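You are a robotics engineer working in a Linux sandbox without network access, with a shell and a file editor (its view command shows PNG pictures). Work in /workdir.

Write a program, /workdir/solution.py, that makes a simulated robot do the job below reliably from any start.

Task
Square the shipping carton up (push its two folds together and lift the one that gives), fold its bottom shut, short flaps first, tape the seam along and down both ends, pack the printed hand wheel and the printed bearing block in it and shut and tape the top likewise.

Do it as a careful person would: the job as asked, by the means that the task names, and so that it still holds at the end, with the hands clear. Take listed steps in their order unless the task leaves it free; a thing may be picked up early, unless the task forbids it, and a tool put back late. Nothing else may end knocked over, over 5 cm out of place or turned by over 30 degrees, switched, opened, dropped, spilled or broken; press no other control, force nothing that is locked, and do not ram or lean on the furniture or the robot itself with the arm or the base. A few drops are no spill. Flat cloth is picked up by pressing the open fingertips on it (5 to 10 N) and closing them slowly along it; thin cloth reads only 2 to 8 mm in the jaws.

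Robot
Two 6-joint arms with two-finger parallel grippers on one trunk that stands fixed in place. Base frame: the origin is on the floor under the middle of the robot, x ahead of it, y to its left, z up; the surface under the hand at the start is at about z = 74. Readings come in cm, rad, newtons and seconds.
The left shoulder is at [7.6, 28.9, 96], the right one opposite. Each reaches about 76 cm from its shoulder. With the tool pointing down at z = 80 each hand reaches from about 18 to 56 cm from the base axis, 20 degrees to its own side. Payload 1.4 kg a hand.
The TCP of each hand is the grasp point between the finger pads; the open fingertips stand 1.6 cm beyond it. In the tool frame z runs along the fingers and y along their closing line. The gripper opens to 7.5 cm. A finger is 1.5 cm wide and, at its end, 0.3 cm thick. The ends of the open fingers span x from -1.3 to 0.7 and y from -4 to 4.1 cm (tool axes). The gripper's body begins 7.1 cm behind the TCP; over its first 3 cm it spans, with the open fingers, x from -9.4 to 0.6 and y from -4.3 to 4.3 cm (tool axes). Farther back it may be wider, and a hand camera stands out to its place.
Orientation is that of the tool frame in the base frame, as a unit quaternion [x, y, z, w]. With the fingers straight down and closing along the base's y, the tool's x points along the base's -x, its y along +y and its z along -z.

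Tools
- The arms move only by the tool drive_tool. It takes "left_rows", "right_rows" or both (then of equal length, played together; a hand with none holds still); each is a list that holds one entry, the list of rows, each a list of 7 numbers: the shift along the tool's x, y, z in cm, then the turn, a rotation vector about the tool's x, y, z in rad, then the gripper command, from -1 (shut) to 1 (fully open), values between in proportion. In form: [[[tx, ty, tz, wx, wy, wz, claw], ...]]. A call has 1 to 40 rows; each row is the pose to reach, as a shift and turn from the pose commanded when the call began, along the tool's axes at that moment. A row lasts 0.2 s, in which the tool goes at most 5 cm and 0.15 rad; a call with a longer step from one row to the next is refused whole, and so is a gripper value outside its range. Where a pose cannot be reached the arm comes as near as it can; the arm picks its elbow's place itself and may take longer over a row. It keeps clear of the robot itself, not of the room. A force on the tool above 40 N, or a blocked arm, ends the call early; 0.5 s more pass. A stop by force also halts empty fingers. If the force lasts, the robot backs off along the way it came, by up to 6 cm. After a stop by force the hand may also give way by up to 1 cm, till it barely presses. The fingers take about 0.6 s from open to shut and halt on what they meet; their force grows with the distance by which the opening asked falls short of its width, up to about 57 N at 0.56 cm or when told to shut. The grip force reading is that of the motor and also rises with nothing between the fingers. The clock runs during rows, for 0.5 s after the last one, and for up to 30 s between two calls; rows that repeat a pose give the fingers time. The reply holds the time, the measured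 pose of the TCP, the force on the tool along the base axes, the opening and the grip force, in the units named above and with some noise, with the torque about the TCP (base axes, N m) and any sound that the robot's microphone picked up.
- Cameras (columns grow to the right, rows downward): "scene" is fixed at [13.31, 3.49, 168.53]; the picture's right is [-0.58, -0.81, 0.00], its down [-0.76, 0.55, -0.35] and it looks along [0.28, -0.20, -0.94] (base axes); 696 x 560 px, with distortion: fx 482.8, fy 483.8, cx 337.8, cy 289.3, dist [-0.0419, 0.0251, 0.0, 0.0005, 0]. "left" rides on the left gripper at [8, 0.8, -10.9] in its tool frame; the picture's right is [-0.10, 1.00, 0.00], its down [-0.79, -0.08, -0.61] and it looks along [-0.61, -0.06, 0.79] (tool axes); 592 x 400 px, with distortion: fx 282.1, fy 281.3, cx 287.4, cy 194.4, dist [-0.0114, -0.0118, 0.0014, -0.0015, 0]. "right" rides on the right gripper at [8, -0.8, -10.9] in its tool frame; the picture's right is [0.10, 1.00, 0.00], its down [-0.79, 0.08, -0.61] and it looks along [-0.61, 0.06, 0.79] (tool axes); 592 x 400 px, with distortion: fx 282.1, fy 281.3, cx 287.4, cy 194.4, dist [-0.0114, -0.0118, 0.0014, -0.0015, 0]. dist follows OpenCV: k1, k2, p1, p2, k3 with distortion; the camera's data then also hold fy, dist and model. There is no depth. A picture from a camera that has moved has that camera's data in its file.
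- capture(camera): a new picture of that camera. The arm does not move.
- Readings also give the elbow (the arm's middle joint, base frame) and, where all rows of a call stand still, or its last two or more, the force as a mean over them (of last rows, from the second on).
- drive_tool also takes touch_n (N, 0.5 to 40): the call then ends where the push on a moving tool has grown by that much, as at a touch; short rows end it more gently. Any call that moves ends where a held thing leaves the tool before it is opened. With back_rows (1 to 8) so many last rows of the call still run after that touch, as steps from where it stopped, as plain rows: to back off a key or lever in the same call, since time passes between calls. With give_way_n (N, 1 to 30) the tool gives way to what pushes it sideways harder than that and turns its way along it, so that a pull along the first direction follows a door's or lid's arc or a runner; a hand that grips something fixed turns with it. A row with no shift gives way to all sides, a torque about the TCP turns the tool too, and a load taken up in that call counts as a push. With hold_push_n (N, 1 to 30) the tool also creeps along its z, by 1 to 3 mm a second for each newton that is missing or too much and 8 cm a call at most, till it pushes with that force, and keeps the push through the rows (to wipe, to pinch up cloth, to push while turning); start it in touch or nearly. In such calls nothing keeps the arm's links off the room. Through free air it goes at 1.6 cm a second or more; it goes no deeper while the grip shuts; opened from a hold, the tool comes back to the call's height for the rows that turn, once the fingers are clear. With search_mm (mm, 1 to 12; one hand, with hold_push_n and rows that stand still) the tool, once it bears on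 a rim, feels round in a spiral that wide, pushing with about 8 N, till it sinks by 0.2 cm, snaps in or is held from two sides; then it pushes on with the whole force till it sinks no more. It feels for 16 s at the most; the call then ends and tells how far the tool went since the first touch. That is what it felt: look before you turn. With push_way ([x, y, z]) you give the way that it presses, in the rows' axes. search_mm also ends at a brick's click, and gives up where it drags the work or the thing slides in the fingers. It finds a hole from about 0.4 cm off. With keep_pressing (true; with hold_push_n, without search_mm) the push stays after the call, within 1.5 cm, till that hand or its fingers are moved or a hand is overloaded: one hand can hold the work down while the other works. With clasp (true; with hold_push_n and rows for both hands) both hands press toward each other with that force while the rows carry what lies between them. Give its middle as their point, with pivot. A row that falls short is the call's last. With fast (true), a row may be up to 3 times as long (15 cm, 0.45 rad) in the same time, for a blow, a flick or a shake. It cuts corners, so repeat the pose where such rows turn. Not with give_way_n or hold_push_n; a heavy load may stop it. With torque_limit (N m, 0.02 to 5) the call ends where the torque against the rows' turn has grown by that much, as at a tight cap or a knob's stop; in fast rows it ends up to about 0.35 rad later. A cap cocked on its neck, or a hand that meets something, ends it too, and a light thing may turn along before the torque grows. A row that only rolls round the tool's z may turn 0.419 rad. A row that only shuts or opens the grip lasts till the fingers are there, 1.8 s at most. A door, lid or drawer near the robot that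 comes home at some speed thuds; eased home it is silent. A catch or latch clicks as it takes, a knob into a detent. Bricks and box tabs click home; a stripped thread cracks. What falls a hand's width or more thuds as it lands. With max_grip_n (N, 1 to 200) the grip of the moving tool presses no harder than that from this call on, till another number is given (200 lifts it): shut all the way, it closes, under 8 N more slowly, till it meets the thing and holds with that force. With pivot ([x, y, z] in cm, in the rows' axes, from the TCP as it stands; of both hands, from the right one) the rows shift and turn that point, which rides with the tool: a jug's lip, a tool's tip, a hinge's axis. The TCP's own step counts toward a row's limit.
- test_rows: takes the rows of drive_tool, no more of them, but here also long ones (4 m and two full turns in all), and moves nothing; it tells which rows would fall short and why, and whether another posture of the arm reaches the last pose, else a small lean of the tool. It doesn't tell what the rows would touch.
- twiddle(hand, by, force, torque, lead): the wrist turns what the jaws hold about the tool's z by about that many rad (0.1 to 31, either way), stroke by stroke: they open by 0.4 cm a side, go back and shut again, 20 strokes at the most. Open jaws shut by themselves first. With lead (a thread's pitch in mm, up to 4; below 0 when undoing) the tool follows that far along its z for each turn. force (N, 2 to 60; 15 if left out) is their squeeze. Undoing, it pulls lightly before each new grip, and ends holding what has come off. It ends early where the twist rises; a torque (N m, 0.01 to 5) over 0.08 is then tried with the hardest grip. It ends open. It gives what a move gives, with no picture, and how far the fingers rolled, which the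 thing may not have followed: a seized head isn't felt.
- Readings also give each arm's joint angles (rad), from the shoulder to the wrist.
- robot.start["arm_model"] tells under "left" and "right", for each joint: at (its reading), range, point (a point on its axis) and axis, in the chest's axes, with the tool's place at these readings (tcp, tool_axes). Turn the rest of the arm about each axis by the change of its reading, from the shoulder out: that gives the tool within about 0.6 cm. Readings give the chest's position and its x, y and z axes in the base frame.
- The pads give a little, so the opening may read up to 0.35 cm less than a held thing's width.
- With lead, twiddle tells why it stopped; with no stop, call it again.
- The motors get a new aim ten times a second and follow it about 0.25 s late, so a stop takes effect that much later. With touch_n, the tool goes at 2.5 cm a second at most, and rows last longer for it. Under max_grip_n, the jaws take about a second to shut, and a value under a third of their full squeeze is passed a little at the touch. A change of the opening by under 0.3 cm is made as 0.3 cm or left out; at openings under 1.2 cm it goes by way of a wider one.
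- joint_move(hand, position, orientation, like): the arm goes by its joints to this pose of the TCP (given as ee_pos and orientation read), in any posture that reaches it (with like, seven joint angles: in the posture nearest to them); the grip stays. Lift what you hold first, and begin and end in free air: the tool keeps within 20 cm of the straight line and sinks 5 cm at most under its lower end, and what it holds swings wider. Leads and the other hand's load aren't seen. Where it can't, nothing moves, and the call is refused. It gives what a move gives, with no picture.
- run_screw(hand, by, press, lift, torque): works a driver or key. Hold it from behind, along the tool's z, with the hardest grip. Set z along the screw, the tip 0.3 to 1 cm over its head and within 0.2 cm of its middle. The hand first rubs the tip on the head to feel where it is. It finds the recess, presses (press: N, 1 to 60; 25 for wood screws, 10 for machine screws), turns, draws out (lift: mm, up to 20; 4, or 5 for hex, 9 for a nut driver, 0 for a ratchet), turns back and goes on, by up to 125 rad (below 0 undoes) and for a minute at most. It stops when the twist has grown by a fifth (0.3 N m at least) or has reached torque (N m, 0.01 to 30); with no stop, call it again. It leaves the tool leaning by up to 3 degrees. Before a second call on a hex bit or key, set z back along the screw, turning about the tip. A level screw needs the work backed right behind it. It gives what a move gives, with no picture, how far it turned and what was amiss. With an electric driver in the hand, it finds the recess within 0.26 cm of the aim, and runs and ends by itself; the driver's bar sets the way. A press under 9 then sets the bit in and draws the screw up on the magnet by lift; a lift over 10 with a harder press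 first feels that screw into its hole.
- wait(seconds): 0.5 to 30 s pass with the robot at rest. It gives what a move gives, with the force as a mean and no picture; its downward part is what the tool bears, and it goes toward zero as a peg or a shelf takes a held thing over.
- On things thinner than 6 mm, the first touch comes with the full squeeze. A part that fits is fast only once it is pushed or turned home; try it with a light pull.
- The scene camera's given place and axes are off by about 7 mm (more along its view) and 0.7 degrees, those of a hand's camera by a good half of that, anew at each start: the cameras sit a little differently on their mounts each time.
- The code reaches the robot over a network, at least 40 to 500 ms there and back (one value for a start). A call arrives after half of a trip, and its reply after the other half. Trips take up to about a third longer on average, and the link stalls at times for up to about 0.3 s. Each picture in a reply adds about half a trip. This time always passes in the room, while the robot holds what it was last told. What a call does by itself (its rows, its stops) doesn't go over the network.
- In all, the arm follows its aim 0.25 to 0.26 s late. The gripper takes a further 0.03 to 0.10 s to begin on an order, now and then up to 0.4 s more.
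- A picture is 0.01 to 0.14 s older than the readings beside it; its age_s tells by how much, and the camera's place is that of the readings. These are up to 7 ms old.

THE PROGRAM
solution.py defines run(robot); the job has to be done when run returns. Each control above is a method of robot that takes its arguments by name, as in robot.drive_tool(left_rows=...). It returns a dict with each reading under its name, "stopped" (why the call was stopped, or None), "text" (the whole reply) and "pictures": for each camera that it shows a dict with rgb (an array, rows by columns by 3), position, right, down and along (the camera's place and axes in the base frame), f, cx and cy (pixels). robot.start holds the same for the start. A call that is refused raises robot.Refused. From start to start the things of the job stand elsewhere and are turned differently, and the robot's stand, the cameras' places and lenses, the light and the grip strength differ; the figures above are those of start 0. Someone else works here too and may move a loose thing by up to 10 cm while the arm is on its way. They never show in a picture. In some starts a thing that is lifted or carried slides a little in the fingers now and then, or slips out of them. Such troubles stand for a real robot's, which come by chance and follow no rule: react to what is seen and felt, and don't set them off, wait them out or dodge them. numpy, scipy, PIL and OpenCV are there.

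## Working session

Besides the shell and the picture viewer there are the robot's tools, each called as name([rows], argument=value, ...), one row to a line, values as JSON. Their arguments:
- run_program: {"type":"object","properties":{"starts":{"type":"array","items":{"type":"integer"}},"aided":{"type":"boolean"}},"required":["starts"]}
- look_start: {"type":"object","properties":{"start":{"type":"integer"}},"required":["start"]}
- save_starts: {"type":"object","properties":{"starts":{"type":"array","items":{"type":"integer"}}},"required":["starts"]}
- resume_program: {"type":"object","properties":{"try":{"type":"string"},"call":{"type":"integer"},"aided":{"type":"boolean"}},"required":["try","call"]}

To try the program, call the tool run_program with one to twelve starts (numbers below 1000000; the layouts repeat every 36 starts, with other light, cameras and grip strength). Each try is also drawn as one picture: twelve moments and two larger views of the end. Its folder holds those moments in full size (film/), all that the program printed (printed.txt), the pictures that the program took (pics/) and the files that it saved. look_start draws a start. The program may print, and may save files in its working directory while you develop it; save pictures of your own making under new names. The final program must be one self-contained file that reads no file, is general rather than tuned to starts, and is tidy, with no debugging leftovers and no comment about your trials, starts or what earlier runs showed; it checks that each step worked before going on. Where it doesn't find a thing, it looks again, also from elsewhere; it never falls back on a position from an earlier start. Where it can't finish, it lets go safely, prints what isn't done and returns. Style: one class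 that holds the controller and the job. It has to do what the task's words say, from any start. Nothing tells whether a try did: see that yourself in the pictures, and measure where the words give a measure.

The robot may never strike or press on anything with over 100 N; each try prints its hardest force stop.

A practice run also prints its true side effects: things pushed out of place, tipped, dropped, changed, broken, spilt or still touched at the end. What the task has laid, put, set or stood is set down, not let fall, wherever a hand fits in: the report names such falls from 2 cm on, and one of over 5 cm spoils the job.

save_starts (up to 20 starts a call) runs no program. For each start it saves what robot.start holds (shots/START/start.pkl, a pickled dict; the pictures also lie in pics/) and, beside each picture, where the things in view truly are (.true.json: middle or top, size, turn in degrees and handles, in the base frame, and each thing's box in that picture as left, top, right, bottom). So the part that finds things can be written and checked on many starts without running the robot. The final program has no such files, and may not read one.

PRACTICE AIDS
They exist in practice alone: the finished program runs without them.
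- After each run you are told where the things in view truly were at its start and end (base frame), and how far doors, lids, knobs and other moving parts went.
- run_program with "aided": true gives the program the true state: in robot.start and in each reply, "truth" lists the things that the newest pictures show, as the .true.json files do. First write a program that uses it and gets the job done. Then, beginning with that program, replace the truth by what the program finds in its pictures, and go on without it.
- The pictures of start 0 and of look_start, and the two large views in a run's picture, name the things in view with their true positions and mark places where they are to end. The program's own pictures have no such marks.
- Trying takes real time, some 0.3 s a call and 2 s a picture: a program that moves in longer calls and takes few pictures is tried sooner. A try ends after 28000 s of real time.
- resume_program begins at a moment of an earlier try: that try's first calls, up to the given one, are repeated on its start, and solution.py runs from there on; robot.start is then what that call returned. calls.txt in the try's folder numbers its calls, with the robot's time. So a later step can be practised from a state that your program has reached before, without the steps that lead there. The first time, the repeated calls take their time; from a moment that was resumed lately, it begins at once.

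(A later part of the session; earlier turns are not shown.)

```bash
cd /workdir; cat src/5_tape.py
```

```text
    # ---------------------------------------------------------------- the tape gun

    def gun_pose(self, gun, hold, grip=GUN_GRIP):
        return gun.centre + Rz(gun.yaw) @ grip, Rz(gun.yaw) @ hold

    @staticmethod
    def gun_load(hold, grip):
        return np.column_stack([(GUN_BALLS[:, :3] - grip) @ hold, GUN_BALLS[:, 3]])

    def taping_ease(self, gun):
        """How well the right hand can take the gun for taping as it lies."""
        pose = self.gun_pose(gun, GUN_HOLD)
        return self.ease("right", [pose, self.above(pose, 8)], 5.2, ("gun", "arm"))

    def take_gun(self, hold, grip=GUN_GRIP):
        """Takes the gun by its handle. Gives the place where it lay."""
        self.travel({"right": (*self.above(self.gun_pose(self.things["gun"], hold, grip), 8), 6.5)})
        gun = self.see_close("right", "gun")
        self.gun_home, self.gun_taken = self.gun_home if self.gun_taken else gun, True
        pose = self.gun_pose(gun, hold, grip)
        self.follow({"right": [self.above(pose, 5), pose]}, speed=1.5)
        del self.things["gun"]
        if not 1.5 < self.grip(0, "right") < 3.2:
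            self.follow({"right": [(*pose, 6.5), self.above(pose, 8)]})
            raise Trouble("the fingers missed the gun's handle")
        self.load["right"] = self.gun_load(hold, grip)
        self.put_down["right"] = lambda: self.bring_gun(gun, hold, grip)
        return gun

    def lift_gun(self, hold, grip=GUN_GRIP):
        self.follow({"right": [self.carrying(self.shifted("right", 7 * Z), hold, grip)]}, speed=1.2, hold=0)

    def bring_gun(self, goal, hold, grip=GUN_GRIP):
        self.give_room("right")
        pose = self.gun_pose(goal, hold, grip)
        self.travel({"right": self.carrying((pose[0] + 7 * Z, pose[1]), hold, grip)}, speed=2.5)
        self.set_gun_down(goal, hold, grip)

    def carrying(self, pose, hold, grip, share=1.0):
        return pushing("right", pose, ((GUN_MIDDLE - grip) @ hold, share * GUN_WEIGHT * Z))

    def set_gun_down(self, gun, hold, grip=GUN_GRIP):
        pose = self.gun_pose(gun, hold, grip)
        self.follow({"right": [self.carrying((pose[0] + 0.6 * Z, pose[1]), hold, grip), pose]}, speed=1)
        self.let_go("right", "gun")
        self.things["gun"] = gun
        self.follow({"right": [self.above(pose, 8)]}, hold=0)

    def swivel_gun(self, goal):
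        """Takes the gun from its handle's end and lays it at the goal."""
        gun, options = self.things["gun"], []
        for pitch, roll, back in product((0, 12, 24, 36), (0, -10, -20), (0, 2.5)):
            hold, grip = Rx(roll) @ Ry(-pitch) @ DOWN, GUN_GRIP - back * X
            poses = [self.gun_pose(place, hold, grip) for place in (gun, goal)]
            ease = self.ease("right", poses + [self.above(pose, 8) for pose in poses], 5.2, ("gun", "arm"))
            options.append((ease - pitch / 200 - back / 10 + roll / 50, hold, grip))
        _, hold, grip = max(options, key=lambda option: option[0])
        gun = self.take_gun(hold, grip)
        first, last = (self.gun_pose(place, hold, grip) for place in (gun, goal))
        if abs(first[0][1] - last[0][1]) > 12:
            self.lift_gun(hold, grip)
            return self.bring_gun(goal, hold, grip)
        self.follow({"right": [self.carrying((p + 2 * Z, R), hold, grip) for p, R in
                               (first, between(first, last, 0.5), last)]}, speed=1.2, turn=0.09, hold=0)
        self.set_gun_down(goal, hold, grip)

    def gun_rest(self):
        """Where to lay the gun so that the hand gets the grip that taping needs: at home, or swung round near it."""
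        if self.taping_ease(self.gun_home) >= 0.9:
            return self.gun_home
        handle = self.gun_pose(self.gun_home, DOWN)[0]
        handle[0] = min(handle[0], max(self.edge + 11, 33))
        places = [Thing(handle - Rz(yaw) @ GUN_GRIP, yaw) for yaw in range(20, 85, 5)]
        return max(places, key=lambda place: self.taping_ease(place) - place.yaw / 1000)

    # ---------------------------------------------------------------- taping

    def seam_axes(self):
        """Axes along the seam away from the robot, to its left and up."""
        return Rz(self.long_axis())

    def roller_pose(self, place, pitch):
        """The hand's pose that puts the gun's roller at a place, given in the seam's axes from the middle of the top.
        An offset to the side comes mostly from the gun sitting askew in the fingers."""
        gun = self.seam_axes() @ Ry(pitch) @ Rx(90) @ Ry(2 * self.offset[1])
        return self.rim() + BOARD / 2 * Z + self.seam_axes() @ place + gun @ (GUN_GRIP - ROLLER), gun @ GUN_HOLD

    def roller_command(self, place, pitch, force=(0, 0, 0)):
        return pushing("right", self.roller_pose(place + self.trim + self.offset, pitch),
                       ((GUN_MIDDLE - GUN_GRIP) @ GUN_HOLD, GUN_WEIGHT * Z),
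                       ((ROLLER - GUN_GRIP) @ GUN_HOLD, self.seam_axes() @ force))

    def roller(self):
        """Where the readings put the roller, in the seam's axes."""
        p, R = self.pose("right")
        return (p + R @ GUN_HOLD.T @ (ROLLER - GUN_GRIP) - self.rim() - BOARD / 2 * Z) @ self.seam_axes() - self.offset

    def roll(self, place, pitch, force=(0, 0, 0), steer=(1, 1, 1), tries=1, speed=0.8):
        """Moves the roller and corrects its place along the axes that are steered. Counts the rips of drawn tape."""
        rips = 0
        for _ in range(tries):
            self.follow({"right": [self.roller_command(place, pitch, force)]}, speed=speed)
            rips += self.heard.count("rip")
            error = (place - self.roller()) * steer
            self.trim = np.clip(self.trim + 0.7 * error, -2.5, 2.5)
            if np.abs(error).max() < 0.3:
                break
        return rips

    def feel(self, place, pitch, toward, force=2.5):
        """Pushes the gun on a face of the carton that it should meet at this place, and corrects the offset by that."""
        for depth in (0, 1.5, 3):
            self.roll(place + depth * toward, pitch, force * toward, 1 - np.abs(toward))
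            beyond = (self.roller() - place) @ toward
            if beyond < depth + 0.6:
                self.offset = self.offset + beyond * toward
                return
        raise Trouble("the gun does not meet the carton")

    def gun_joints(self, way):
        """The right arm's joint angles along a way of the roller, and the least room to their limits."""
        solved = [inverse("right", self.roller_pose(V(*place), pitch)) for *place, pitch in way]
        return np.array([q for q, _ in solved]), min(reach for _, reach in solved)

    def press_seam(self, along, stops, skews, way):
        """Ease and commands, one for each (height, force, opening), for the left hand to bear on both long flaps
        while the gun goes its way."""
        right, options = self.gun_joints(way)[0], []
        for skew, tilt in product(skews, (42, 50, 58)):
            R = leaning(heading(self.long_axis() + skew), tilt)
            poses = [(*touching("left", self.rim() + self.seam_axes() @ V(along, 0, BOARD / 2 + height), R, -force * Z,
                                V(0.6, 0, 1.6)), width) for height, force, width in stops]
            left = np.tile(inverse("left", poses[-1])[0], (len(way), 1))
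            room = self.clearance("left", left, stops[-1][2], ("carton",), right).min()
            options.append((min(self.ease("left", poses), room / 2 + 0.5) + room / 1000, poses))
        return max(options, key=lambda option: option[0])

    def flap_press(self):
        return self.press_seam(-3, ((7, 0, 7.5), (4, 0, 7.5), (2, 6, 7), (1, 10.5, 6), (0.5, 13, 5.5), (0, 15, 5)), (-25,), FAR_WAY)

    def anchor_press(self):
        return self.press_seam(5, [(5, 0, 1.5), (0.3, 0, 1.5)] + [(0, force, 1.5) for force in (8, 13, 17)], (-75, -60, -45), NEAR_WAY)

    def bear_down(self, poses):
        """Presses the left hand on the seam, through these poses or until it presses hard enough."""
        self.travel({"left": poses[0]})
        if self.way_out.get("right") is None:
            self.check_carton()
        self.way_out["left"] = lambda: self.follow({"left": [poses[1][:2], poses[0][:2]]}, speed=1.5, hold=0)
        for way in [poses[1:3]] + [[pose] for pose in poses[3:]]:
            self.follow({"left": way}, speed=1)
            if self.now["left_wrist_force"][2] > 24:
                return

    def leave_seam(self):
        """Takes the roller off the carton and upward, which cuts the tape."""
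        along, _, height = self.roller()
        along += 2 * np.sign(along) * (height < 0)
        pitch = np.interp(along, (-11, -7, -2, 3, 9), (46, 50, 65, 78, 86))
        self.follow({"right": [self.roller_command(V(along, 0, height), pitch)]}, speed=0.8)
        self.follow({"right": [self.roller_command(V(along, 0, 8), max(pitch, 60))]}, speed=1.5)

    def tape(self):
        """Holds the long flaps down and rolls tape up the far wall, along the seam and down the near wall."""
        self.trim, self.offset = np.zeros(3), np.zeros(3)
        self.give_room("right")
        rest = self.gun_rest()
        self.take_gun(GUN_HOLD)
        self.lift_gun(GUN_HOLD)
        self.bear_down(self.flap_press()[1])
        if self.tip("left")[2] > self.rim()[2] + 2.4:
            raise Trouble("the long flaps don't lie flat")
        self.set_flaps(1, 90)
        self.travel({"right": self.roller_command(V(7.5, -6, 5), 86)}, speed=2.5)
        self.way_out["right"] = self.leave_seam
        self.feel_for_carton()
        self.tape_wall(REACH, 88, -4.5 * X, (-2.6, -4, -5.2, -4, -2.6, -0.9))
        self.tape_far_end()
        self.way_out.pop("left")()
        self.travel({"left": self.shifted("left", self.seam_axes() @ V(-2, 20, 2))})
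        self.tape_top(np.arange(7.6, -7.8, -0.9))
        self.roll_top(-7.7, 2)
        self.bear_down(self.anchor_press()[1])
        self.tape_near_end()
        self.tape_wall(-REACH, 36, V(4.2, 0, -0.5), (-2.6, -1.2, -2.6, -4, -5.2))
        self.rolled = True
        for hand in HANDS[::-1]:
            self.way_out.pop(hand)()
        self.bring_gun(rest, GUN_HOLD)

    def tape_wall(self, along, pitch, force, heights):
        """Rolls up and down a wall, and again a little to the side until the tape rips all the way."""
        middle, total = self.offset[1], 0
        for attempt, aside in enumerate(ASIDE):
            self.offset[1] = middle + aside
            if attempt:
                self.roll(V(along + np.sign(along) * 0.8, 0, heights[0]), pitch, tries=2)
            rips = sum(self.roll(V(along, 0, height), pitch, force, (0, 1, 1)) for height in heights)
            total += rips
            if rips >= 3:
                return
        if total < 4:
            raise Trouble("the tape does not take on the end wall")
        self.offset[1] = middle

    def feel_for_carton(self):
        """Touches the carton's top and far wall with the gun, to learn how far off the readings are."""
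        self.roll(V(7.5, -6, 3.2), 86)
        self.feel(V(7.5, -6, ROLLER_RADIUS), 86, -Z, 3.5)
        self.follow({"right": [self.roller_command(place, 87) for place in (V(7.5, -6, 3), V(REACH + 2, 0, 3))]}, hold=0)
        self.roll(V(REACH + 2, 0, -3), 88, tries=2, speed=1.5)
        self.feel(V(REACH, 0, -3), 88, -X)

    def roll_top(self, along, force=7):
        """Rolls to a place on the seam. Gives the count of rips, or None if the roller has dropped over an edge."""
        pitch = np.interp(along, (-11, -9.5, -7, -2, 3, 9), (36, 42, 50, 65, 78, 83))
        rips = self.roll(V(along, 0, ROLLER_RADIUS), pitch, -force * Z, (1, 1, 0))
        drop = ROLLER_RADIUS + 0.5 - self.roller()[2]
        if drop < 1:
            self.offset[2] -= drop
            return rips

    def land(self, along, pitch):
        """Sets the roller on the seam from above."""
        self.roll(V(along, 0, 3.2), pitch, tries=2)
        self.roll(V(along, 0, ROLLER_RADIUS), pitch, -3.5 * Z, (1, 1, 0))
        self.offset[2] += self.roller()[2] - ROLLER_RADIUS

    def tape_far_end(self):
        """Lifts the roller over the far edge, sets it down and rolls back to that edge."""
        def climb():
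            self.trim[0] = 0
            self.roll(V(REACH + 0.8, 0, -0.5), 88, steer=(0, 1, 0))
            self.roll(V(REACH + 0.3, 0, 3.2), 86, tries=2)
            self.land(7.6, 83)
        climb()
        for along in (7.6, 8.4, 9.1, 9.7, 10.2):
            if self.roll_top(along) is None:
                return climb()

    def tape_top(self, stops):
        """Rolls along the seam. Where the tape stops ripping, it goes back and tries a little to the side."""
        k, last, attempt, middle = 0, 1, 0, self.offset[1]
        while k < len(stops):
            if self.roll_top(stops[k]) and k >= last:
                last, attempt, middle = k, 0, self.offset[1]
            k += 1
            if k - last > 3:
                attempt = (attempt + 1) % 5
                self.offset[1] = middle + ASIDE[attempt]
                k, last = (last + 1, last) if attempt else (k, k - 1)

    def tape_near_end(self):
        """Rolls on until the roller drops over the near edge, and feels for the wall below it."""
        for along in np.arange(-7.7, -15, -0.7):
            if self.roll_top(along, 6) is None:
                break
        else:
            raise Trouble("the gun does not find the near edge")
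        self.offset[0] += self.roller()[0] + REACH - 0.6
        self.trim[0] = 0
        self.roll(V(-REACH - 1.2, 0, -1.5), 36, steer=(1, 1, 0))
        self.roll(V(-REACH - 1.2, 0, -3), 36, tries=2)
        self.feel(V(-REACH, 0, -3), 36, X)

    # ---------------------------------------------------------------- the job

    def next_step(self):
        """What is to be done next, by what was last seen: its name, the action and how often it may be tried."""
        carton, top = self.carton, self.taped > 0
        if not self.stands:
            return "find the things", self.survey, 3
        end, gun = "top" if top else "bottom", self.things["gun"]
        if self.taped == 2:
            if np.linalg.norm(gun.centre - self.gun_home.centre) > 2.5 or abs(wrap(gun.yaw - self.gun_home.yaw)) > 14:
                return "put the tape gun back", lambda: self.swivel_gun(self.gun_home), 5
            return None
        if not standing(carton):
            if carton.shear < 30:
                return "open the flat carton", self.open_up, 16
            return "stand the carton " + ("on its bottom" if top else "up"), self.stand_up, 4
        if top != self.top_is_up():
            return "turn the carton over", self.tip_over, 4 * top
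        for name in PARTS:
            if top and name not in self.packed:
                return "pack the " + name, lambda: self.pack(name), 6
        long, short = carton.flaps[int(top), ::2].min(), carton.flaps[int(top), 1::2].min()
        shorts, longs = (f"fold the {kind} {end} flaps" for kind in ("short", "long"))
        place = self.stands[top][0] if top else self.square_place()
        across = self.stands_at(place, 90, 1 if top else 2)
        flat = 80 + 6 * across + 5 * self.tries[longs] - 3 * max(self.tries[shorts] - 1, 0)  # else the long flaps jam
        if long < 35 and short < flat:
            if not top and abs(carton.shear - 90) > 6 and carton.flaps[0, 1::2].max() < 20:
                if not self.stands_at(place, 90, 4):
                    return "turn the carton to square it", lambda: self.turn(place, 90), 4
                return "square the carton", self.twist, 5
            if not across:
                return f"turn the carton for its short {end} flaps", lambda: self.turn(place, 90), 7
            if self.jammed:
                return f"spread the long {end} flaps", self.spread, 3
            return shorts, lambda: self.fold(0), 7
        if long < 35:
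            if not self.stands_at(*self.stands[top]):
                return f"turn the carton for its long {end} flaps", lambda: self.turn(*self.stands[top]), 9
            return longs, lambda: self.fold(1), 4
        if not self.stands_at(*self.stands[top], 2) and self.tries["slide the carton to tape its " + end] < 3:
            return "slide the carton to tape its " + end, lambda: self.shove(*self.stands[top]), 3
        if self.taping_ease(gun) < 0.5:
            return "lay the gun ready", lambda: self.swivel_gun(self.gun_rest()), 10
        return "tape the " + end, self.tape, 5

    def let_loose(self):
        """After a trouble: draws the hands back and sets down what they still hold."""
        self.wait(1)
        for hand in HANDS:
            if self.load[hand] is not None and self.now[hand + "_width"] < 0.6:
                self.load[hand] = None
                del self.put_down[hand]
                self.way_out.pop(hand, None)
        for hand in HANDS[::-1]:
            self.attempt(lambda: self.withdraw(hand))
        for put_down in list(self.put_down.values()):
            put_down()

    def attempt(self, *actions):
        """Runs the actions, up to the first trouble. Tells whether there was none."""
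        try:
            for action in actions:
                action()
            return True
        except (Trouble, self.robot.Refused) as trouble:
            self.trouble = str(trouble)
            return False

    def run(self):
        while step := self.next_step():
            name, action, limit = step
            self.tries[name] += 1
            checks = [self.see_carton, self.find_missing] if self.stands else []
            if self.tries[name] > limit or not (self.attempt(action, *checks) or any(
                    self.attempt(self.let_loose, *checks) for _ in range(3))):
                self.attempt(self.let_loose)
                print("Not done: could not", name, "nor do what comes after it. Last trouble:", self.trouble)
                return
        print("Done: the carton is packed and taped.")


def run(robot):
    Job(robot).run()
```

```bash
cd /workdir; cat > dev/e52.py <<'E'
import glob,re,sys
for f in sorted(glob.glob(f'/workdir/runs/{sys.argv[1]}_*/log.txt')):
    out=None
    for l in open(f):
        if 'STEP' in l and 'tape the' in l:
            if out: print(f[14:26],' '.join(out))
            out=[l.split()[5][:3]]
        m=re.match(r'\s*# ROLL \[(.*?)\] (\d+) \[(.*?)\] read \[(.*?)\] true~ \[?(.*?)\]? off \[(.*?)\](.*)',l)
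        if m and out is not None:
            P,F,Rd,T,O=[[float(x) for x in m[i].split()] for i in (1,3,4,5,6)]
            if F[2]==-7 and 'RIP' in m[7]: out.append(f"{Rd[0]-O[0]:.1f}"+(f"({T[1]:.1f})" if T else ""))
            if abs(O[1])>0.01 and out[-1]!=f"!{O[1]}": out.append(f"!{O[1]}")
    if out: print(f[14:26],' '.join(out))
E
python3 dev/e52.py 110
```

```text
110_start113 bot 9.3(-0.1) 8.0(-0.6) 6.3(-0.5) 4.9(-0.5) 3.1(-0.3) 2.2(-0.3) 0.4(-0.5) -1.4(-0.6) -3.4(-0.6) -5.0(-0.5) -7.0(-0.6)
110_start113 top !0.9 !-0.9 !1.8 !-1.8 9.5(-0.8) !-1.8 8.3(-1.3) !-1.8 6.0(-1.3) !-1.8 5.0(0.5) !-1.8 3.0(0.4) !-1.8 2.1(0.5) !-1.8 0.1(0.5) !-1.8 -1.5(0.6) !-1.8 -3.2(0.6) !-1.8 -4.9(0.5) !-1.8 -7.0(0.8) !-1.8 !-0.9 !-2.7 !-3.6 !1.1 !-4.7 !2.2 !-5.8
110_start116 bot 9.1(0.2) 8.5(-0.1) 6.5(-0.4) 5.1(-0.4) 3.0(-0.4) 2.0(-0.5) 0.1(-0.5) -1.6(-0.5) -3.0(-0.6) -5.0(-0.6) -6.9(-0.7)
110_start116 top 9.6(0.1) 8.4(-0.2) 6.4(-0.3) 5.3(-0.2) 4.1(-0.3) 2.1(-0.3) 0.7(-0.4) -1.6(-0.4) -3.2(-0.3) -4.9(-0.5) -6.8(-0.4) -8.0(-0.4)
110_start118 bot 8.8(-0.1) 8.2(-0.5) 6.2(-0.5) 5.0(-0.4) 2.9(-0.3) 1.3(-0.4) -0.1(-0.6) -2.6(-0.5) -4.2(-0.5) -6.0(-0.7) -8.1(-0.6)
110_start118 top 9.2(-0.1) 8.3(-0.6) 6.3(-0.7) 4.8(-0.8) 3.0(-0.6) 1.0(-0.7) -0.6(-0.8) -2.5(-0.8) -4.2(-0.9) -6.1(-1.0) -7.7(-0.9) !0.9
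110_start124 bot 9.8(0.1) 8.4(-0.3) 6.5(-0.3) 5.0(-0.5) 3.9(-0.2) 2.1(-0.3) 0.4(-0.4) -1.5(-0.6) -3.2(-0.7) -5.8(-0.7) -6.7(-0.5)
110_start126 bot 9.2(0.3) 8.0(-0.1) 6.2(-0.1) 4.8(-0.3) 2.8(0.1) 2.1(-0.1) 0.2(-0.2) -1.4(-0.2) -3.3(-0.3) -5.1(-0.3) -6.9(-0.2)
110_start126 top 9.5(-0.1) 8.3(-0.7) 6.3(-0.6) 4.9(-0.4) 3.2(-0.3) 2.2(-0.5) 0.1(-0.5) -1.5(-0.5) -3.3(-0.5) -5.0(-0.4) -6.9(-0.5)
110_start127 bot 9.8(-0.1) 8.5(-0.5) 6.2(-0.7) 5.0(0.3) 3.8(0.0) 2.0(-0.1) 0.6(0.1) -1.4(-0.1) -3.3(-0.3) -5.3(-0.0) -6.8(-0.2)
110_start127 top 9.2(0.5) 8.1(-0.4) 6.7(-0.1) 4.9(0.8) 2.9(0.7) 2.1(0.8) 0.3(0.6) -1.4(0.8) -3.2(0.6) -5.1(0.6) -7.0(0.5)
```

```bash
cd /workdir; awk '/STEP .* tape the top/,0' runs/110_start113/log.txt | grep -E "ROLL|FEEL|CLOSE|SEEN" | sed 's/  */ /g; s/\[ /[/g; s/ \]/]/g; s/\. / /g; s/\.\]/]/g; s/# ROLL //' | awk 'NR<44 || NR>62' | cut -c1-130; grep -E "PLAN" runs/110_start113/log.txt
```

```text
 # CLOSE gun [40.6 -57.4 76.9] 21 [-0.1 0.4 0]
 [7.5 -6 3.2] 86 [0 0 0] read [7.5 -6 3.4] true~ [7.4 -4.9 3.7] off [0 0 0] 
 [7.5 -6 1.2] 86 [-0 -0 -3.5] read [7.2 -6.1 1.1] true~ [7.2 -5.2 1.3] off [0 0 0] 
 # FEEL [0 0 -0.1]
 [14.9 0 -3] 88 [0 0 0] read [15 0.1 -3] true~ [14.9 1.2 -2.7] off [0 0 -0.1] 
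 [12.9 0 -3] 88 [-2.5 -0 -0] read [12.3 0 -3.4] true~ [12 0.9 -3.3] off [0 0 -0.1] 
 # FEEL [-0.5 0 -0.1]
 [12.9 0 -2.6] 88 [-4.5 -0 -0] read [13 0 -2.9] true~ [12.3 0.8 -2.9] off [-0.5 0 -0.1] 
 [12.9 0 -4] 88 [-4.5 -0 -0] read [13 -0 -3.9] true~ [12.3 0.8 -3.9] off [-0.5 0 -0.1] 
 [12.9 0 -5.2] 88 [-4.5 -0 -0] read [13 0.1 -5.2] true~ [12.3 0.9 -5.2] off [-0.5 0 -0.1] 
 [12.9 0 -4] 88 [-4.5 -0 -0] read [13 0 -4.7] true~ [12.3 0.9 -4.7] off [-0.5 0 -0.1] 
 [12.9 0 -2.6] 88 [-4.5 -0 -0] read [13 -0.1 -3] true~ [12.3 0.7 -3] off [-0.5 0 -0.1] 
 [12.9 0 -0.9] 88 [-4.5 -0 -0] read [13 -0 -1] true~ [12.3 0.8 -1] off [-0.5 0 -0.1] 
 [13.7 0 -2.6] 88 [0 0 0] read [13.1 0.9 -2.8] true~ [13.2 2 -2.4] off [-0.5 0.9 -0.1] 
 [12.9 0 -2.6] 88 [-4.5 -0 -0] read [12.9 1 -2.9] true~ [12.2 1.7 -2.8] off [-0.5 0.9 -0.1] 
 [12.9 0 -4] 88 [-4.5 -0 -0] read [12.9 1 -3.9] true~ [12.2 1.7 -3.8] off [-0.5 0.9 -0.1] 
 [12.9 0 -5.2] 88 [-4.5 -0 -0] read [12.9 0.9 -5.3] true~ [12.3 1.7 -5.2] off [-0.5 0.9 -0.1] 
 [12.9 0 -4] 88 [-4.5 -0 -0] read [13 0.8 -4.6] true~ [12.3 1.6 -4.6] off [-0.5 0.9 -0.1] 
 [12.9 0 -2.6] 88 [-4.5 -0 -0] read [12.9 0.8 -2.9] true~ [12.3 1.6 -2.9] off [-0.5 0.9 -0.1] 
 [12.9 0 -0.9] 88 [-4.5 -0 -0] read [12.9 0.9 -1] true~ [12.3 1.7 -1.1] off [-0.5 0.9 -0.1] 
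 [13.7 0 -2.6] 88 [0 0 0] read [13 -0.9 -2.7] true~ [12.8 0.3 -2.4] off [-0.5 -0.9 -0.1] 
 [12.9 0 -2.6] 88 [-4.5 -0 -0] read [13 -0.9 -2.7] true~ [12.4 -0 -2.9] off [-0.5 -0.9 -0.1] 
 [12.9 0 -4] 88 [-4.5 -0 -0] read [13 -0.9 -3.9] true~ [12.3 -0.1 -4.1] off [-0.5 -0.9 -0.1] 
 [12.9 0 -5.2] 88 [-4.5 -0 -0] read [13 -0.9 -5.3] true~ [12.3 -0.1 -5.4] off [-0.5 -0.9 -0.1] 
 [12.9 0 -4] 88 [-4.5 -0 -0] read [13.1 -0.9 -4.7] true~ [12.4 -0.1 -4.8] off [-0.5 -0.9 -0.1] 
 [12.9 0 -2.6] 88 [-4.5 -0 -0] read [13 -0.9 -3] true~ [12.4 -0.1 -3.1] off [-0.5 -0.9 -0.1] 
 [12.9 0 -0.9] 88 [-4.5 -0 -0] read [13.1 -0.9 -1.1] true~ [12.3 -0.1 -1.2] off [-0.5 -0.9 -0.1] 
 [13.7 0 -2.6] 88 [0 0 0] read [13.3 1.8 -2.6] true~ [13.3 2.7 -2.2] off [-0.5 1.8 -0.1] 
 [12.9 0 -2.6] 88 [-4.5 -0 -0] read [12.9 1.7 -2.9] true~ [12.3 2.5 -3] off [-0.5 1.8 -0.1] 
 [12.9 0 -4] 88 [-4.5 -0 -0] read [12.8 1.8 -3.9] true~ [12.2 2.7 -4] off [-0.5 1.8 -0.1] 
 [12.9 0 -5.2] 88 [-4.5 -0 -0] read [12.8 1.8 -5.3] true~ [12.2 2.6 -5.2] off [-0.5 1.8 -0.1] 
 [12.9 0 -4] 88 [-4.5 -0 -0] read [12.8 1.8 -4.7] true~ [12.2 2.6 -4.7] off [-0.5 1.8 -0.1] 
 [12.9 0 -2.6] 88 [-4.5 -0 -0] read [12.9 1.7 -2.9] true~ [12.2 2.5 -2.9] off [-0.5 1.8 -0.1] 
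 [12.9 0 -0.9] 88 [-4.5 -0 -0] read [12.9 1.7 -1.1] true~ [12.2 2.6 -1.1] off [-0.5 1.8 -0.1] 
 [13.7 0 -2.6] 88 [0 0 0] read [13.1 -1.7 -2.6] true~ [12.9 -0.5 -2.4] off [-0.5 -1.8 -0.1] 
 [12.9 0 -2.6] 88 [-4.5 -0 -0] read [13.2 -1.6 -2.7] true~ [12.4 -0.8 -2.9] off [-0.5 -1.8 -0.1] RIP 
 [12.9 0 -4] 88 [-4.5 -0 -0] read [13.2 -1.8 -3.9] true~ [12.4 -1 -4] off [-0.5 -1.8 -0.1] 
 [12.9 0 -5.2] 88 [-4.5 -0 -0] read [13.2 -2 -5.3] true~ [12.4 -1.1 -5.4] off [-0.5 -1.8 -0.1] RIPRIP SNAP
 [12.9 0 -4] 88 [-4.5 -0 -0] read [13.1 -1.9 -4.7] true~ [12.4 -1.1 -4.8] off [-0.5 -1.8 -0.1] RIP SNAP
 [12.9 0 -2.6] 88 [-4.5 -0 -0] read [13.2 -1.9 -2.7] true~ [12.4 -1.1 -2.9] off [-0.5 -1.8 -0.1] RIP 
 [12.9 0 -0.9] 88 [-4.5 -0 -0] read [13.2 -1.9 -1.2] true~ [12.4 -1.1 -1.4] off [-0.5 -1.8 -0.1] RIP 
 [13.7 0 -0.5] 88 [0 0 0] read [13.3 -1.6 -0.2] true~ [13.1 -0.5 0] off [-0.5 -1.8 -0.1] 
 [13.2 0 3.2] 86 [0 0 0] read [12.6 -1.7 3.2] true~ [12.6 -0.8 3.5] off [-0.5 -1.8 -0.1] 
 [-3.2 0 1.2] 61 [-0 -0 -7] read [-3.7 -1.8 1.6] true~ [-3.9 0.6 1.2] off [-0.5 -1.8 -0.1] RIP 
 [-4.1 0 1.2] 59 [-0 -0 -7] read [-4.9 -2 1.7] true~ [-5.1 0.4 1.2] off [-0.5 -1.8 -0.1] 
 [-5 0 1.2] 56 [-0 -0 -7] read [-5.4 -1.9 1.7] true~ [-5.6 0.5 1.2] off [-0.5 -1.8 0] RIP 
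 [-5.9 0 1.2] 53 [-0 -0 -7] read [-6.6 -1.9 1.7] true~ [-6.7 0.7 1.2] off [-0.5 -1.8 0] 
 [-6.8 0 1.2] 51 [-0 -0 -7] read [-7.5 -1.8 1.7] true~ [-7.6 0.8 1.2] off [-0.5 -1.8 0] RIP 
 [-7.7 0 1.2] 48 [-0 -0 -7] read [-8.3 -1.9 1.7] true~ [-8.3 0.8 1.2] off [-0.5 -1.8 0] 
 [-7.7 0 1.2] 48 [-0 -0 -2] read [-8.6 -2.2 1.1] true~ [-8.6 1 1.1] off [-0.5 -1.8 -0] 
 [-7.7 0 1.2] 48 [-0 -0 -6] read [-8 -0.8 1.5] true~ [-8.3 2 1.1] off [-0.5 -1.8 -0.6] 
 [-8.4 0 1.2] 46 [-0 -0 -6] read [-9.3 -1.7 1.5] true~ [-9.3 1 1.1] off [-0.5 -1.8 -0.2] RIP 
 [-9.1 0 1.2] 43 [-0 -0 -6] read [-9.7 -1.9 1.5] true~ [-9.7 0.9 1.1] off [-0.5 -1.8 -0.2] 
 [-9.8 0 1.2] 41 [-0 -0 -6] read [-10.5 -1.9 1.4] true~ [-10.6 0.9 1] off [-0.5 -1.8 -0.2] 
 [-10.5 0 1.2] 38 [-0 -0 -6] read [-13.1 -4.1 -3] true~ [-13.3 -0.7 -3] off [-0.5 -1.8 -0.3] 
 [-14.1 0 -1.5] 36 [0 0 0] read [-15.1 -0.4 -1.8] true~ [-15.1 2.8 -1.8] off [-0.8 -1.8 -0.3] 
 [-14.1 0 -3] 36 [0 0 0] read [-14.9 -1.7 -3.4] true~ [-14.8 1.5 -3.3] off [-0.8 -1.8 -0.3] 
 [-12.9 0 -3] 36 [2.5 0 0] read [-12.3 -2.7 -2.6] true~ [-12.5 0.6 -2.4] off [-0.8 -1.8 -0.3] 
 [-11.4 0 -3] 36 [2.5 0 0] read [-12.4 -0.9 -3.8] true~ [-12.6 2.1 -3.7] off [-0.8 -1.8 -0.3] RIP 
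 # FEEL [0.4 -1.8 -0.3]
 [-12.9 0 -2.6] 36 [4.2 0 -0.5] read [-12.6 -1.7 -3.3] true~ [-12.6 1.1 -3.1] off [0.4 -1.8 -0.3] 
 [-12.9 0 -1.2] 36 [4.2 0 -0.5] read [-12.6 -2.4 -2.1] true~ [-12.5 0.5 -1.9] off [0.4 -1.8 -0.3] 
 [-12.9 0 -2.6] 36 [4.2 0 -0.5] read [-12.6 -1.9 -2.7] true~ [-12.5 1 -2.5] off [0.4 -1.8 -0.3] RIP 
 [-12.9 0 -4] 36 [4.2 0 -0.5] read [-12.6 -1.4 -3.9] true~ [-12.6 1.4 -3.7] off [0.4 -1.8 -0.3] 
 [-12.9 0 -5.2] 36 [4.2 0 -0.5] read [-12.6 -1.4 -5.3] true~ [-12.5 1.3 -5.2] off [0.4 -1.8 -0.3] RIP 
 [-13.7 0 -2.6] 36 [0 0 0] read [-13.2 -1 -2.8] true~ [-13.1 2.1 -2.8] off [0.4 -0.9 -0.3] 
 [-12.9 0 -2.6] 36 [4.2 0 -0.5] read [-12.4 -0.9 -2.8] true~ [-12.5 1.6 -2.7] off [0.4 -0.9 -0.3] 
 [-12.9 0 -1.2] 36 [4.2 0 -0.5] read [-12.4 -1.4 -2.2] true~ [-12.5 1.1 -2] off [0.4 -0.9 -0.3] 
 [-12.9 0 -2.6] 36 [4.2 0 -0.5] read [-12.4 -0.8 -2.9] true~ [-12.5 1.7 -2.7] off [0.4 -0.9 -0.3] RIP 
 [-12.9 0 -4] 36 [4.2 0 -0.5] read [-12.4 -0.5 -3.9] true~ [-12.5 1.8 -3.8] off [0.4 -0.9 -0.3] 
 [-12.9 0 -5.2] 36 [4.2 0 -0.5] read [-12.5 -0.6 -5.3] true~ [-12.5 1.7 -5.2] off [0.4 -0.9 -0.3] 
 [-13.7 0 -2.6] 36 [0 0 0] read [-13.3 -2.6 -3] true~ [-13.3 -0.2 -3] off [0.4 -2.7 -0.3] 
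 [-12.9 0 -2.6] 36 [4.2 0 -0.5] read [-12.4 -3.1 -2.8] true~ [-12.5 -0.8 -2.7] off [0.4 -2.7 -0.3] 
 [-12.9 0 -1.2] 36 [4.2 0 -0.5] read [-12.4 -3.3 -2.2] true~ [-12.4 -0.8 -2] off [0.4 -2.7 -0.3] 
 [-12.9 0 -2.6] 36 [4.2 0 -0.5] read [-12.4 -2.7 -2.8] true~ [-12.5 -0.3 -2.6] off [0.4 -2.7 -0.3] RIP 
 [-12.9 0 -4] 36 [4.2 0 -0.5] read [-12.5 -2.3 -3.8] true~ [-12.5 0.1 -3.8] off [0.4 -2.7 -0.3] 
 [-12.9 0 -5.2] 36 [4.2 0 -0.5] read [-12.6 -2.2 -5.2] true~ [-12.5 0 -5.1] off [0.4 -2.7 -0.3] RIP 
 [-13.7 0 -2.6] 36 [0 0 0] read [-13.2 -0 -2.9] true~ [-13.4 2.5 -2.9] off [0.4 0 -0.3] 
 [-12.9 0 -2.6] 36 [4.2 0 -0.5] read [-12.3 -0.4 -3] true~ [-12.5 1.8 -2.8] off [0.4 0 -0.3] 
 [-12.9 0 -1.2] 36 [4.2 0 -0.5] read [-12.3 -0.7 -2.4] true~ [-12.5 1.5 -2.2] off [0.4 0 -0.3] 
 [-12.9 0 -2.6] 36 [4.2 0 -0.5] read [-12.3 -0.1 -2.9] true~ [-12.4 2.1 -2.6] off [0.4 0 -0.3] 
 [-12.9 0 -4] 36 [4.2 0 -0.5] read [-12.4 0.4 -3.8] true~ [-12.5 2.6 -3.8] off [0.4 0 -0.3] 
 [-12.9 0 -5.2] 36 [4.2 0 -0.5] read [-12.5 0.4 -5.2] true~ [-12.5 2.5 -5.1] off [0.4 0 -0.3] 
 [-13.7 0 -2.6] 36 [0 0 0] read [-13.3 -3.4 -2.9] true~ [-13.4 -1.1 -2.9] off [0.4 -3.6 -0.3] 
 [-12.9 0 -2.6] 36 [4.2 0 -0.5] read [-12.6 -4.3 -2.9] true~ [-12.6 -2.2 -2.9] off [0.4 -3.6 -0.3] 
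 [-12.9 0 -1.2] 36 [4.2 0 -0.5] read [-12.5 -4.3 -2.4] true~ [-12.6 -2 -2.2] off [0.4 -3.6 -0.3] 
 [-12.9 0 -2.6] 36 [4.2 0 -0.5] read [-12.5 -3.5 -2.9] true~ [-12.7 -1.4 -2.8] off [0.4 -3.6 -0.3] RIP 
 [-12.9 0 -4] 36 [4.2 0 -0.5] read [-12.6 -3.1 -3.7] true~ [-12.6 -0.9 -3.6] off [0.4 -3.6 -0.3] 
 [-12.9 0 -5.2] 36 [4.2 0 -0.5] read [-12.7 -3 -5] true~ [-12.6 -1 -5] off [0.4 -3.6 -0.3] RIP 
 [-13.7 0 -2.6] 36 [0 0 0] read [-13.1 0.9 -2.8] true~ [-13.4 3.3 -2.8] off [0.4 1.1 -0.3] 
 [-12.9 0 -2.6] 36 [4.2 0 -0.5] read [-12.4 0.8 -2.9] true~ [-12.5 2.8 -2.8] off [0.4 1.1 -0.3] 
 [-12.9 0 -1.2] 36 [4.2 0 -0.5] read [-12.3 0.6 -2.4] true~ [-12.5 2.5 -2.2] off [0.4 1.1 -0.3] 
 [-12.9 0 -2.6] 36 [4.2 0 -0.5] read [-12.4 1 -2.9] true~ [-12.5 3.1 -2.6] off [0.4 1.1 -0.3] 
 [-12.9 0 -4] 36 [4.2 0 -0.5] read [-12.4 1.5 -3.7] true~ [-12.5 3.3 -3.5] off [0.4 1.1 -0.3] 
 [-12.9 0 -5.2] 36 [4.2 0 -0.5] read [-12.5 1.3 -5.1] true~ [-12.5 3.3 -4.9] off [0.4 1.1 -0.3] 
 [-13.7 0 -2.6] 36 [0 0 0] read [-13.4 -4.5 -2.9] true~ [-13.4 -2.6 -3] off [0.4 -4.7 -0.3] 
 [-12.9 0 -2.6] 36 [4.2 0 -0.5] read [-12.7 -4.9 -3.2] true~ [-12.7 -3 -3.1] off [0.4 -4.7 -0.3] 
 [-12.9 0 -1.2] 36 [4.2 0 -0.5] read [-12.6 -5.2 -2.1] true~ [-12.7 -3.2 -1.9] off [0.4 -4.7 -0.3] 
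 [-12.9 0 -2.6] 36 [4.2 0 -0.5] read [-12.7 -4.5 -2.8] true~ [-12.7 -2.7 -2.7] off [0.4 -4.7 -0.3] 
 [-12.9 0 -4] 36 [4.2 0 -0.5] read [-12.7 -4.2 -4.1] true~ [-12.7 -2.3 -4] off [0.4 -4.7 -0.3] 
 [-12.9 0 -5.2] 36 [4.2 0 -0.5] read [-12.7 -4.2 -5.1] true~ [-12.7 -2.5 -5.1] off [0.4 -4.7 -0.3] 
 [-13.7 0 -2.6] 36 [0 0 0] read [-13.3 2 -3] true~ [-13.4 4.1 -2.9] off [0.4 2.2 -0.3] 
 [-12.9 0 -2.6] 36 [4.2 0 -0.5] read [-12.3 1.8 -3] true~ [-12.6 3.7 -2.7] off [0.4 2.2 -0.3] 
 [-12.9 0 -1.2] 36 [4.2 0 -0.5] read [-12.3 1.5 -2.4] true~ [-12.6 3.5 -2.1] off [0.4 2.2 -0.3] 
 [-12.9 0 -2.6] 36 [4.2 0 -0.5] read [-12.4 2 -2.9] true~ [-12.6 4 -2.5] off [0.4 2.2 -0.3] 
 [-12.9 0 -4] 36 [4.2 0 -0.5] read [-12.4 2.6 -3.7] true~ [-12.6 4.5 -3.5] off [0.4 2.2 -0.3] 
 [-12.9 0 -5.2] 36 [4.2 0 -0.5] read [-12.5 2.4 -4.8] true~ [-12.7 4.1 -4.6] off [0.4 2.2 -0.3] 
 [-13.7 0 -2.6] 36 [0 0 0] read [-13.2 -5.6 -3.1] true~ [-13.3 -3.8 -3.2] off [0.4 -5.8 -0.3] 
 [-12.9 0 -2.6] 36 [4.2 0 -0.5] read [-12.7 -6 -2.9] true~ [-12.7 -4.2 -2.8] off [0.4 -5.8 -0.3] 
 [-12.9 0 -1.2] 36 [4.2 0 -0.5] read [-12.7 -6.2 -2.2] true~ [-12.7 -4.4 -2] off [0.4 -5.8 -0.3] 
 [-12.9 0 -2.6] 36 [4.2 0 -0.5] read [-12.8 -5.7 -2.7] true~ [-12.7 -4 -2.6] off [0.4 -5.8 -0.3] 
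 [-12.9 0 -4] 36 [4.2 0 -0.5] read [-12.8 -5.4 -4] true~ [-12.7 -3.6 -3.9] off [0.4 -5.8 -0.3] 
 [-12.9 0 -5.2] 36 [4.2 0 -0.5] read [-12.8 -5.5 -5.4] true~ [-12.8 -3.8 -5.3] off [0.4 -5.8 -0.3] 
 # SEEN c=[45.3 -0.3 79] up=+t yaw=164 tilt=0 sh=87 fl=90 90 90 90|86 96 92 100 mis0.08 ERR [0.1 0.1] 1 sh-1
 # CLOSE gun [41.6 -57.4 76.9] 21 [0.1 0.4 0]
 # SEEN c=[45.4 -0.3 79] up=+t yaw=164 tilt=0 sh=87 fl=90 90 90 90|82 96 93 100 mis0.08 ERR [0.2 0.2] 1 sh-1
  # PLAN edge 24.5 side 10.5 leaflet [ 66.6 -30.3  74. ] 0 lens [2.6 3.8] slack [ 0.1  0.8  0.2  1.1  0.1 -7.5] [ 0.   0.4 -0.1  4.2  0.4 -0.7] st 42,-7,-25 45,-1,-13
```

View /workdir/runs/110_start113/film.png

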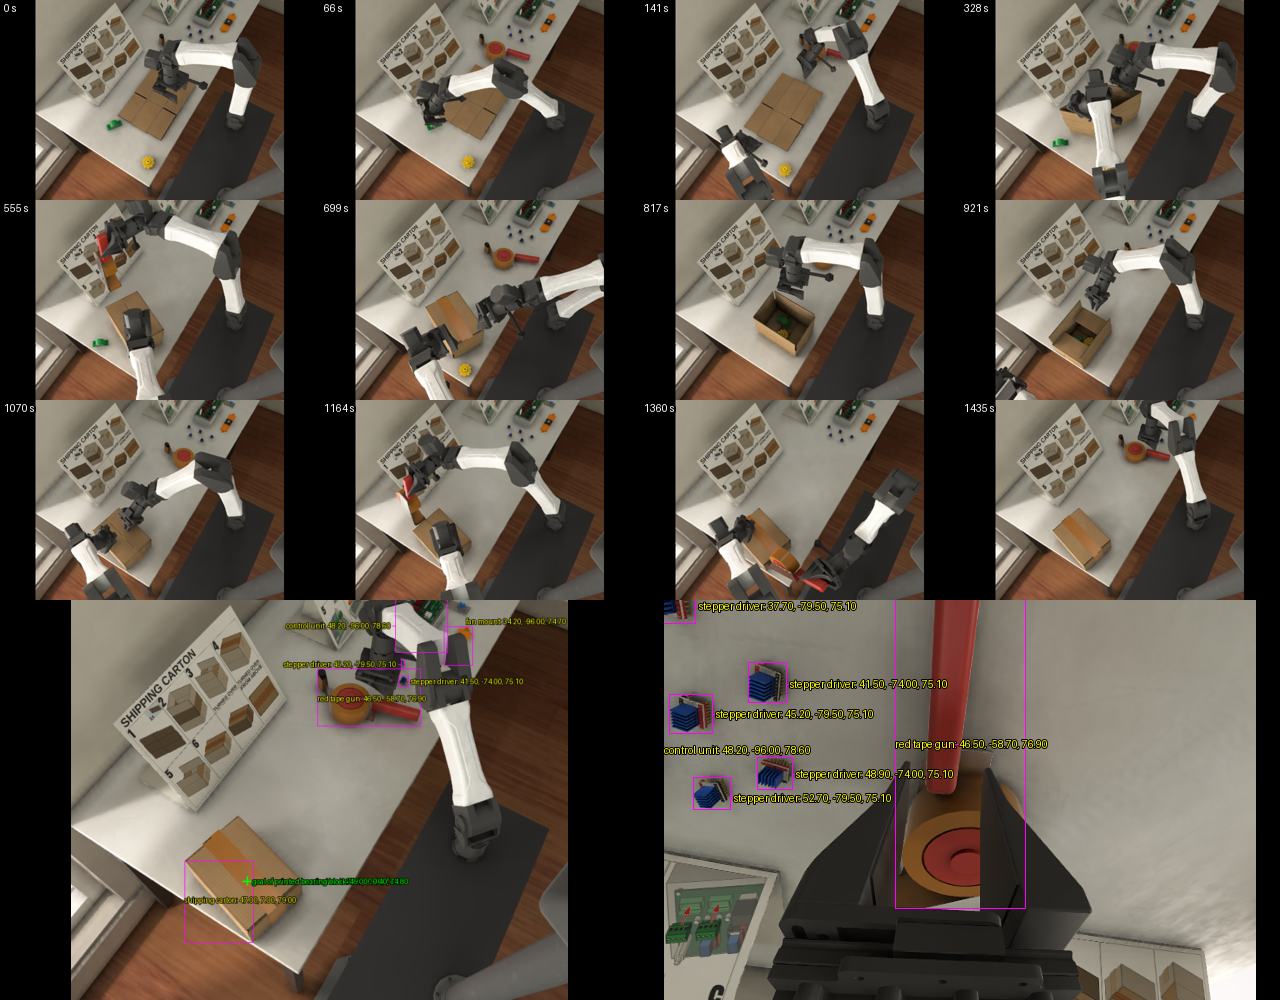

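```bash
cd /workdir; cat > dev/e53.py <<'E'
import glob,re,sys
import numpy as np
for r in sys.argv[1:]:
  for f in sorted(glob.glob(f'/workdir/runs/{r}_*/log.txt')):
    out=[]; cur=None
    def flush():
        global cur
        if cur: out.append(('F' if cur[0][0]>0 else 'N')+''.join(str(c[1])+('s' if c[3] else '') for c in cur)+'(%.1f)'%np.mean([c[2] for c in cur]))
        cur=None
    for l in open(f):
        if 'STEP' in l and 'tape the' in l: flush(); out.append('|')
        m=re.match(r'\s*# ROLL \[(.*?)\] (\d+) \[(.*?)\] read \[(.*?)\] true~ \[?(.*?)\]? off \[(.*?)\](.*)',l)
        if m:
            P,F,Rd,T,O=[[float(x) for x in m[i].split()] for i in (1,3,4,5,6)]
            if abs(F[0])>4: cur=(cur or [])+[(P[0],m[7].count('RIP'),T[1] if T else np.nan,'SNAP' in m[7])]
            else: flush()
    flush(); print(f[14:26].replace('_start',':'),' '.join(out)[:330])
E
python3 dev/e53.py 106 110
```

```text
106:113 
106:114 | F000000(0.9) F000000(1.7) F000000(-0.1) F000000(2.6) F110001(-1.0) N00100(1.5) N00000(2.4) N11001(0.5) | F000000(0.6) F000000(1.5) F011s1s11(-0.3) N00000(2.1) N00000(2.7) N10111(0.9)
106:115 | F001011(-0.6) N00111(-0.9) | F002s1s11(-0.6) N01011(0.1)
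106:116 
106:118 | F101011(-0.3) N01101(1.0)
106:124 | F101011(-0.8) N01101(0.1) | F000000(-2.3) F000000(-1.6) F000000(-3.9) F011000(-1.3) F000000(-6.0) F000000(-1.5) F000000(-7.5) F011010(-0.5) N0000(-1.5) | F101011(1.0) | F101011(-0.0) | F101011(0.1) | F102s1s11(-0.0) |
106:125 | F101011(-0.1) N01101(-0.6) | F002s1s00(-1.0) N00111(0.2)
106:126 | F000000(-1.0) F101011(-0.2) | F000000(-1.0) F101011(-0.1) | F000000(-0.9) F101011(-0.0) | F000000(-1.0) F101011(-0.1) | F000000(-1.0) F101011(-0.0) |
106:127 | F010011(-0.7) N00000(-1.7) N00001(-1.1) N00000(-2.8) N10001(-0.5) N00000(-3.9) N10001(0.3) N00000(-5.2) N10000(1.3) N00000(-6.5) | F111s01s1(-0.7) N00101(-0.7) N10001(0.0) N00000(-1.7) N10001(0.5) N00000(-3.0) N10001(1.0) N00000(-4.4) N00000(2.0) N00000(-5.8)
106:128 | F000000(-1.6) F101011(-0.7) N01101(-0.6) | F100000(-1.6) F002s1s11(-0.7) N01011(-0.3)
110:113 | F110011(-0.2) N01101(0.0) | F000000(0.8) F000000(1.7) F000000(-0.1) F000000(2.6) F102s1s11(-1.0) N00101(1.1) N00100(1.6) N00101(-0.4) N00000(2.1) N00101(-1.5) N00000(3.0) N00000(-2.7) N00000(4.0) N00000(-4.0)
110:116 | F101011(-0.1) N01011(-0.7) | F102s1s11(-0.1) N00111(-0.1)
110:118 | F101011(-0.4) N01101(-0.1) | F102s1s11(-0.5) N00101(-0.2) N10101(0.3)
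110:124 | F101011(-0.3) N01101(-0.6)
110:126 | F101011(-0.0) N01101(-0.1) | F102s1s11(-0.6) N11101(0.2)
110:127 | F110011(-0.3) N01101(-0.1) | F102s1s11(0.1) N11011(1.1)
```

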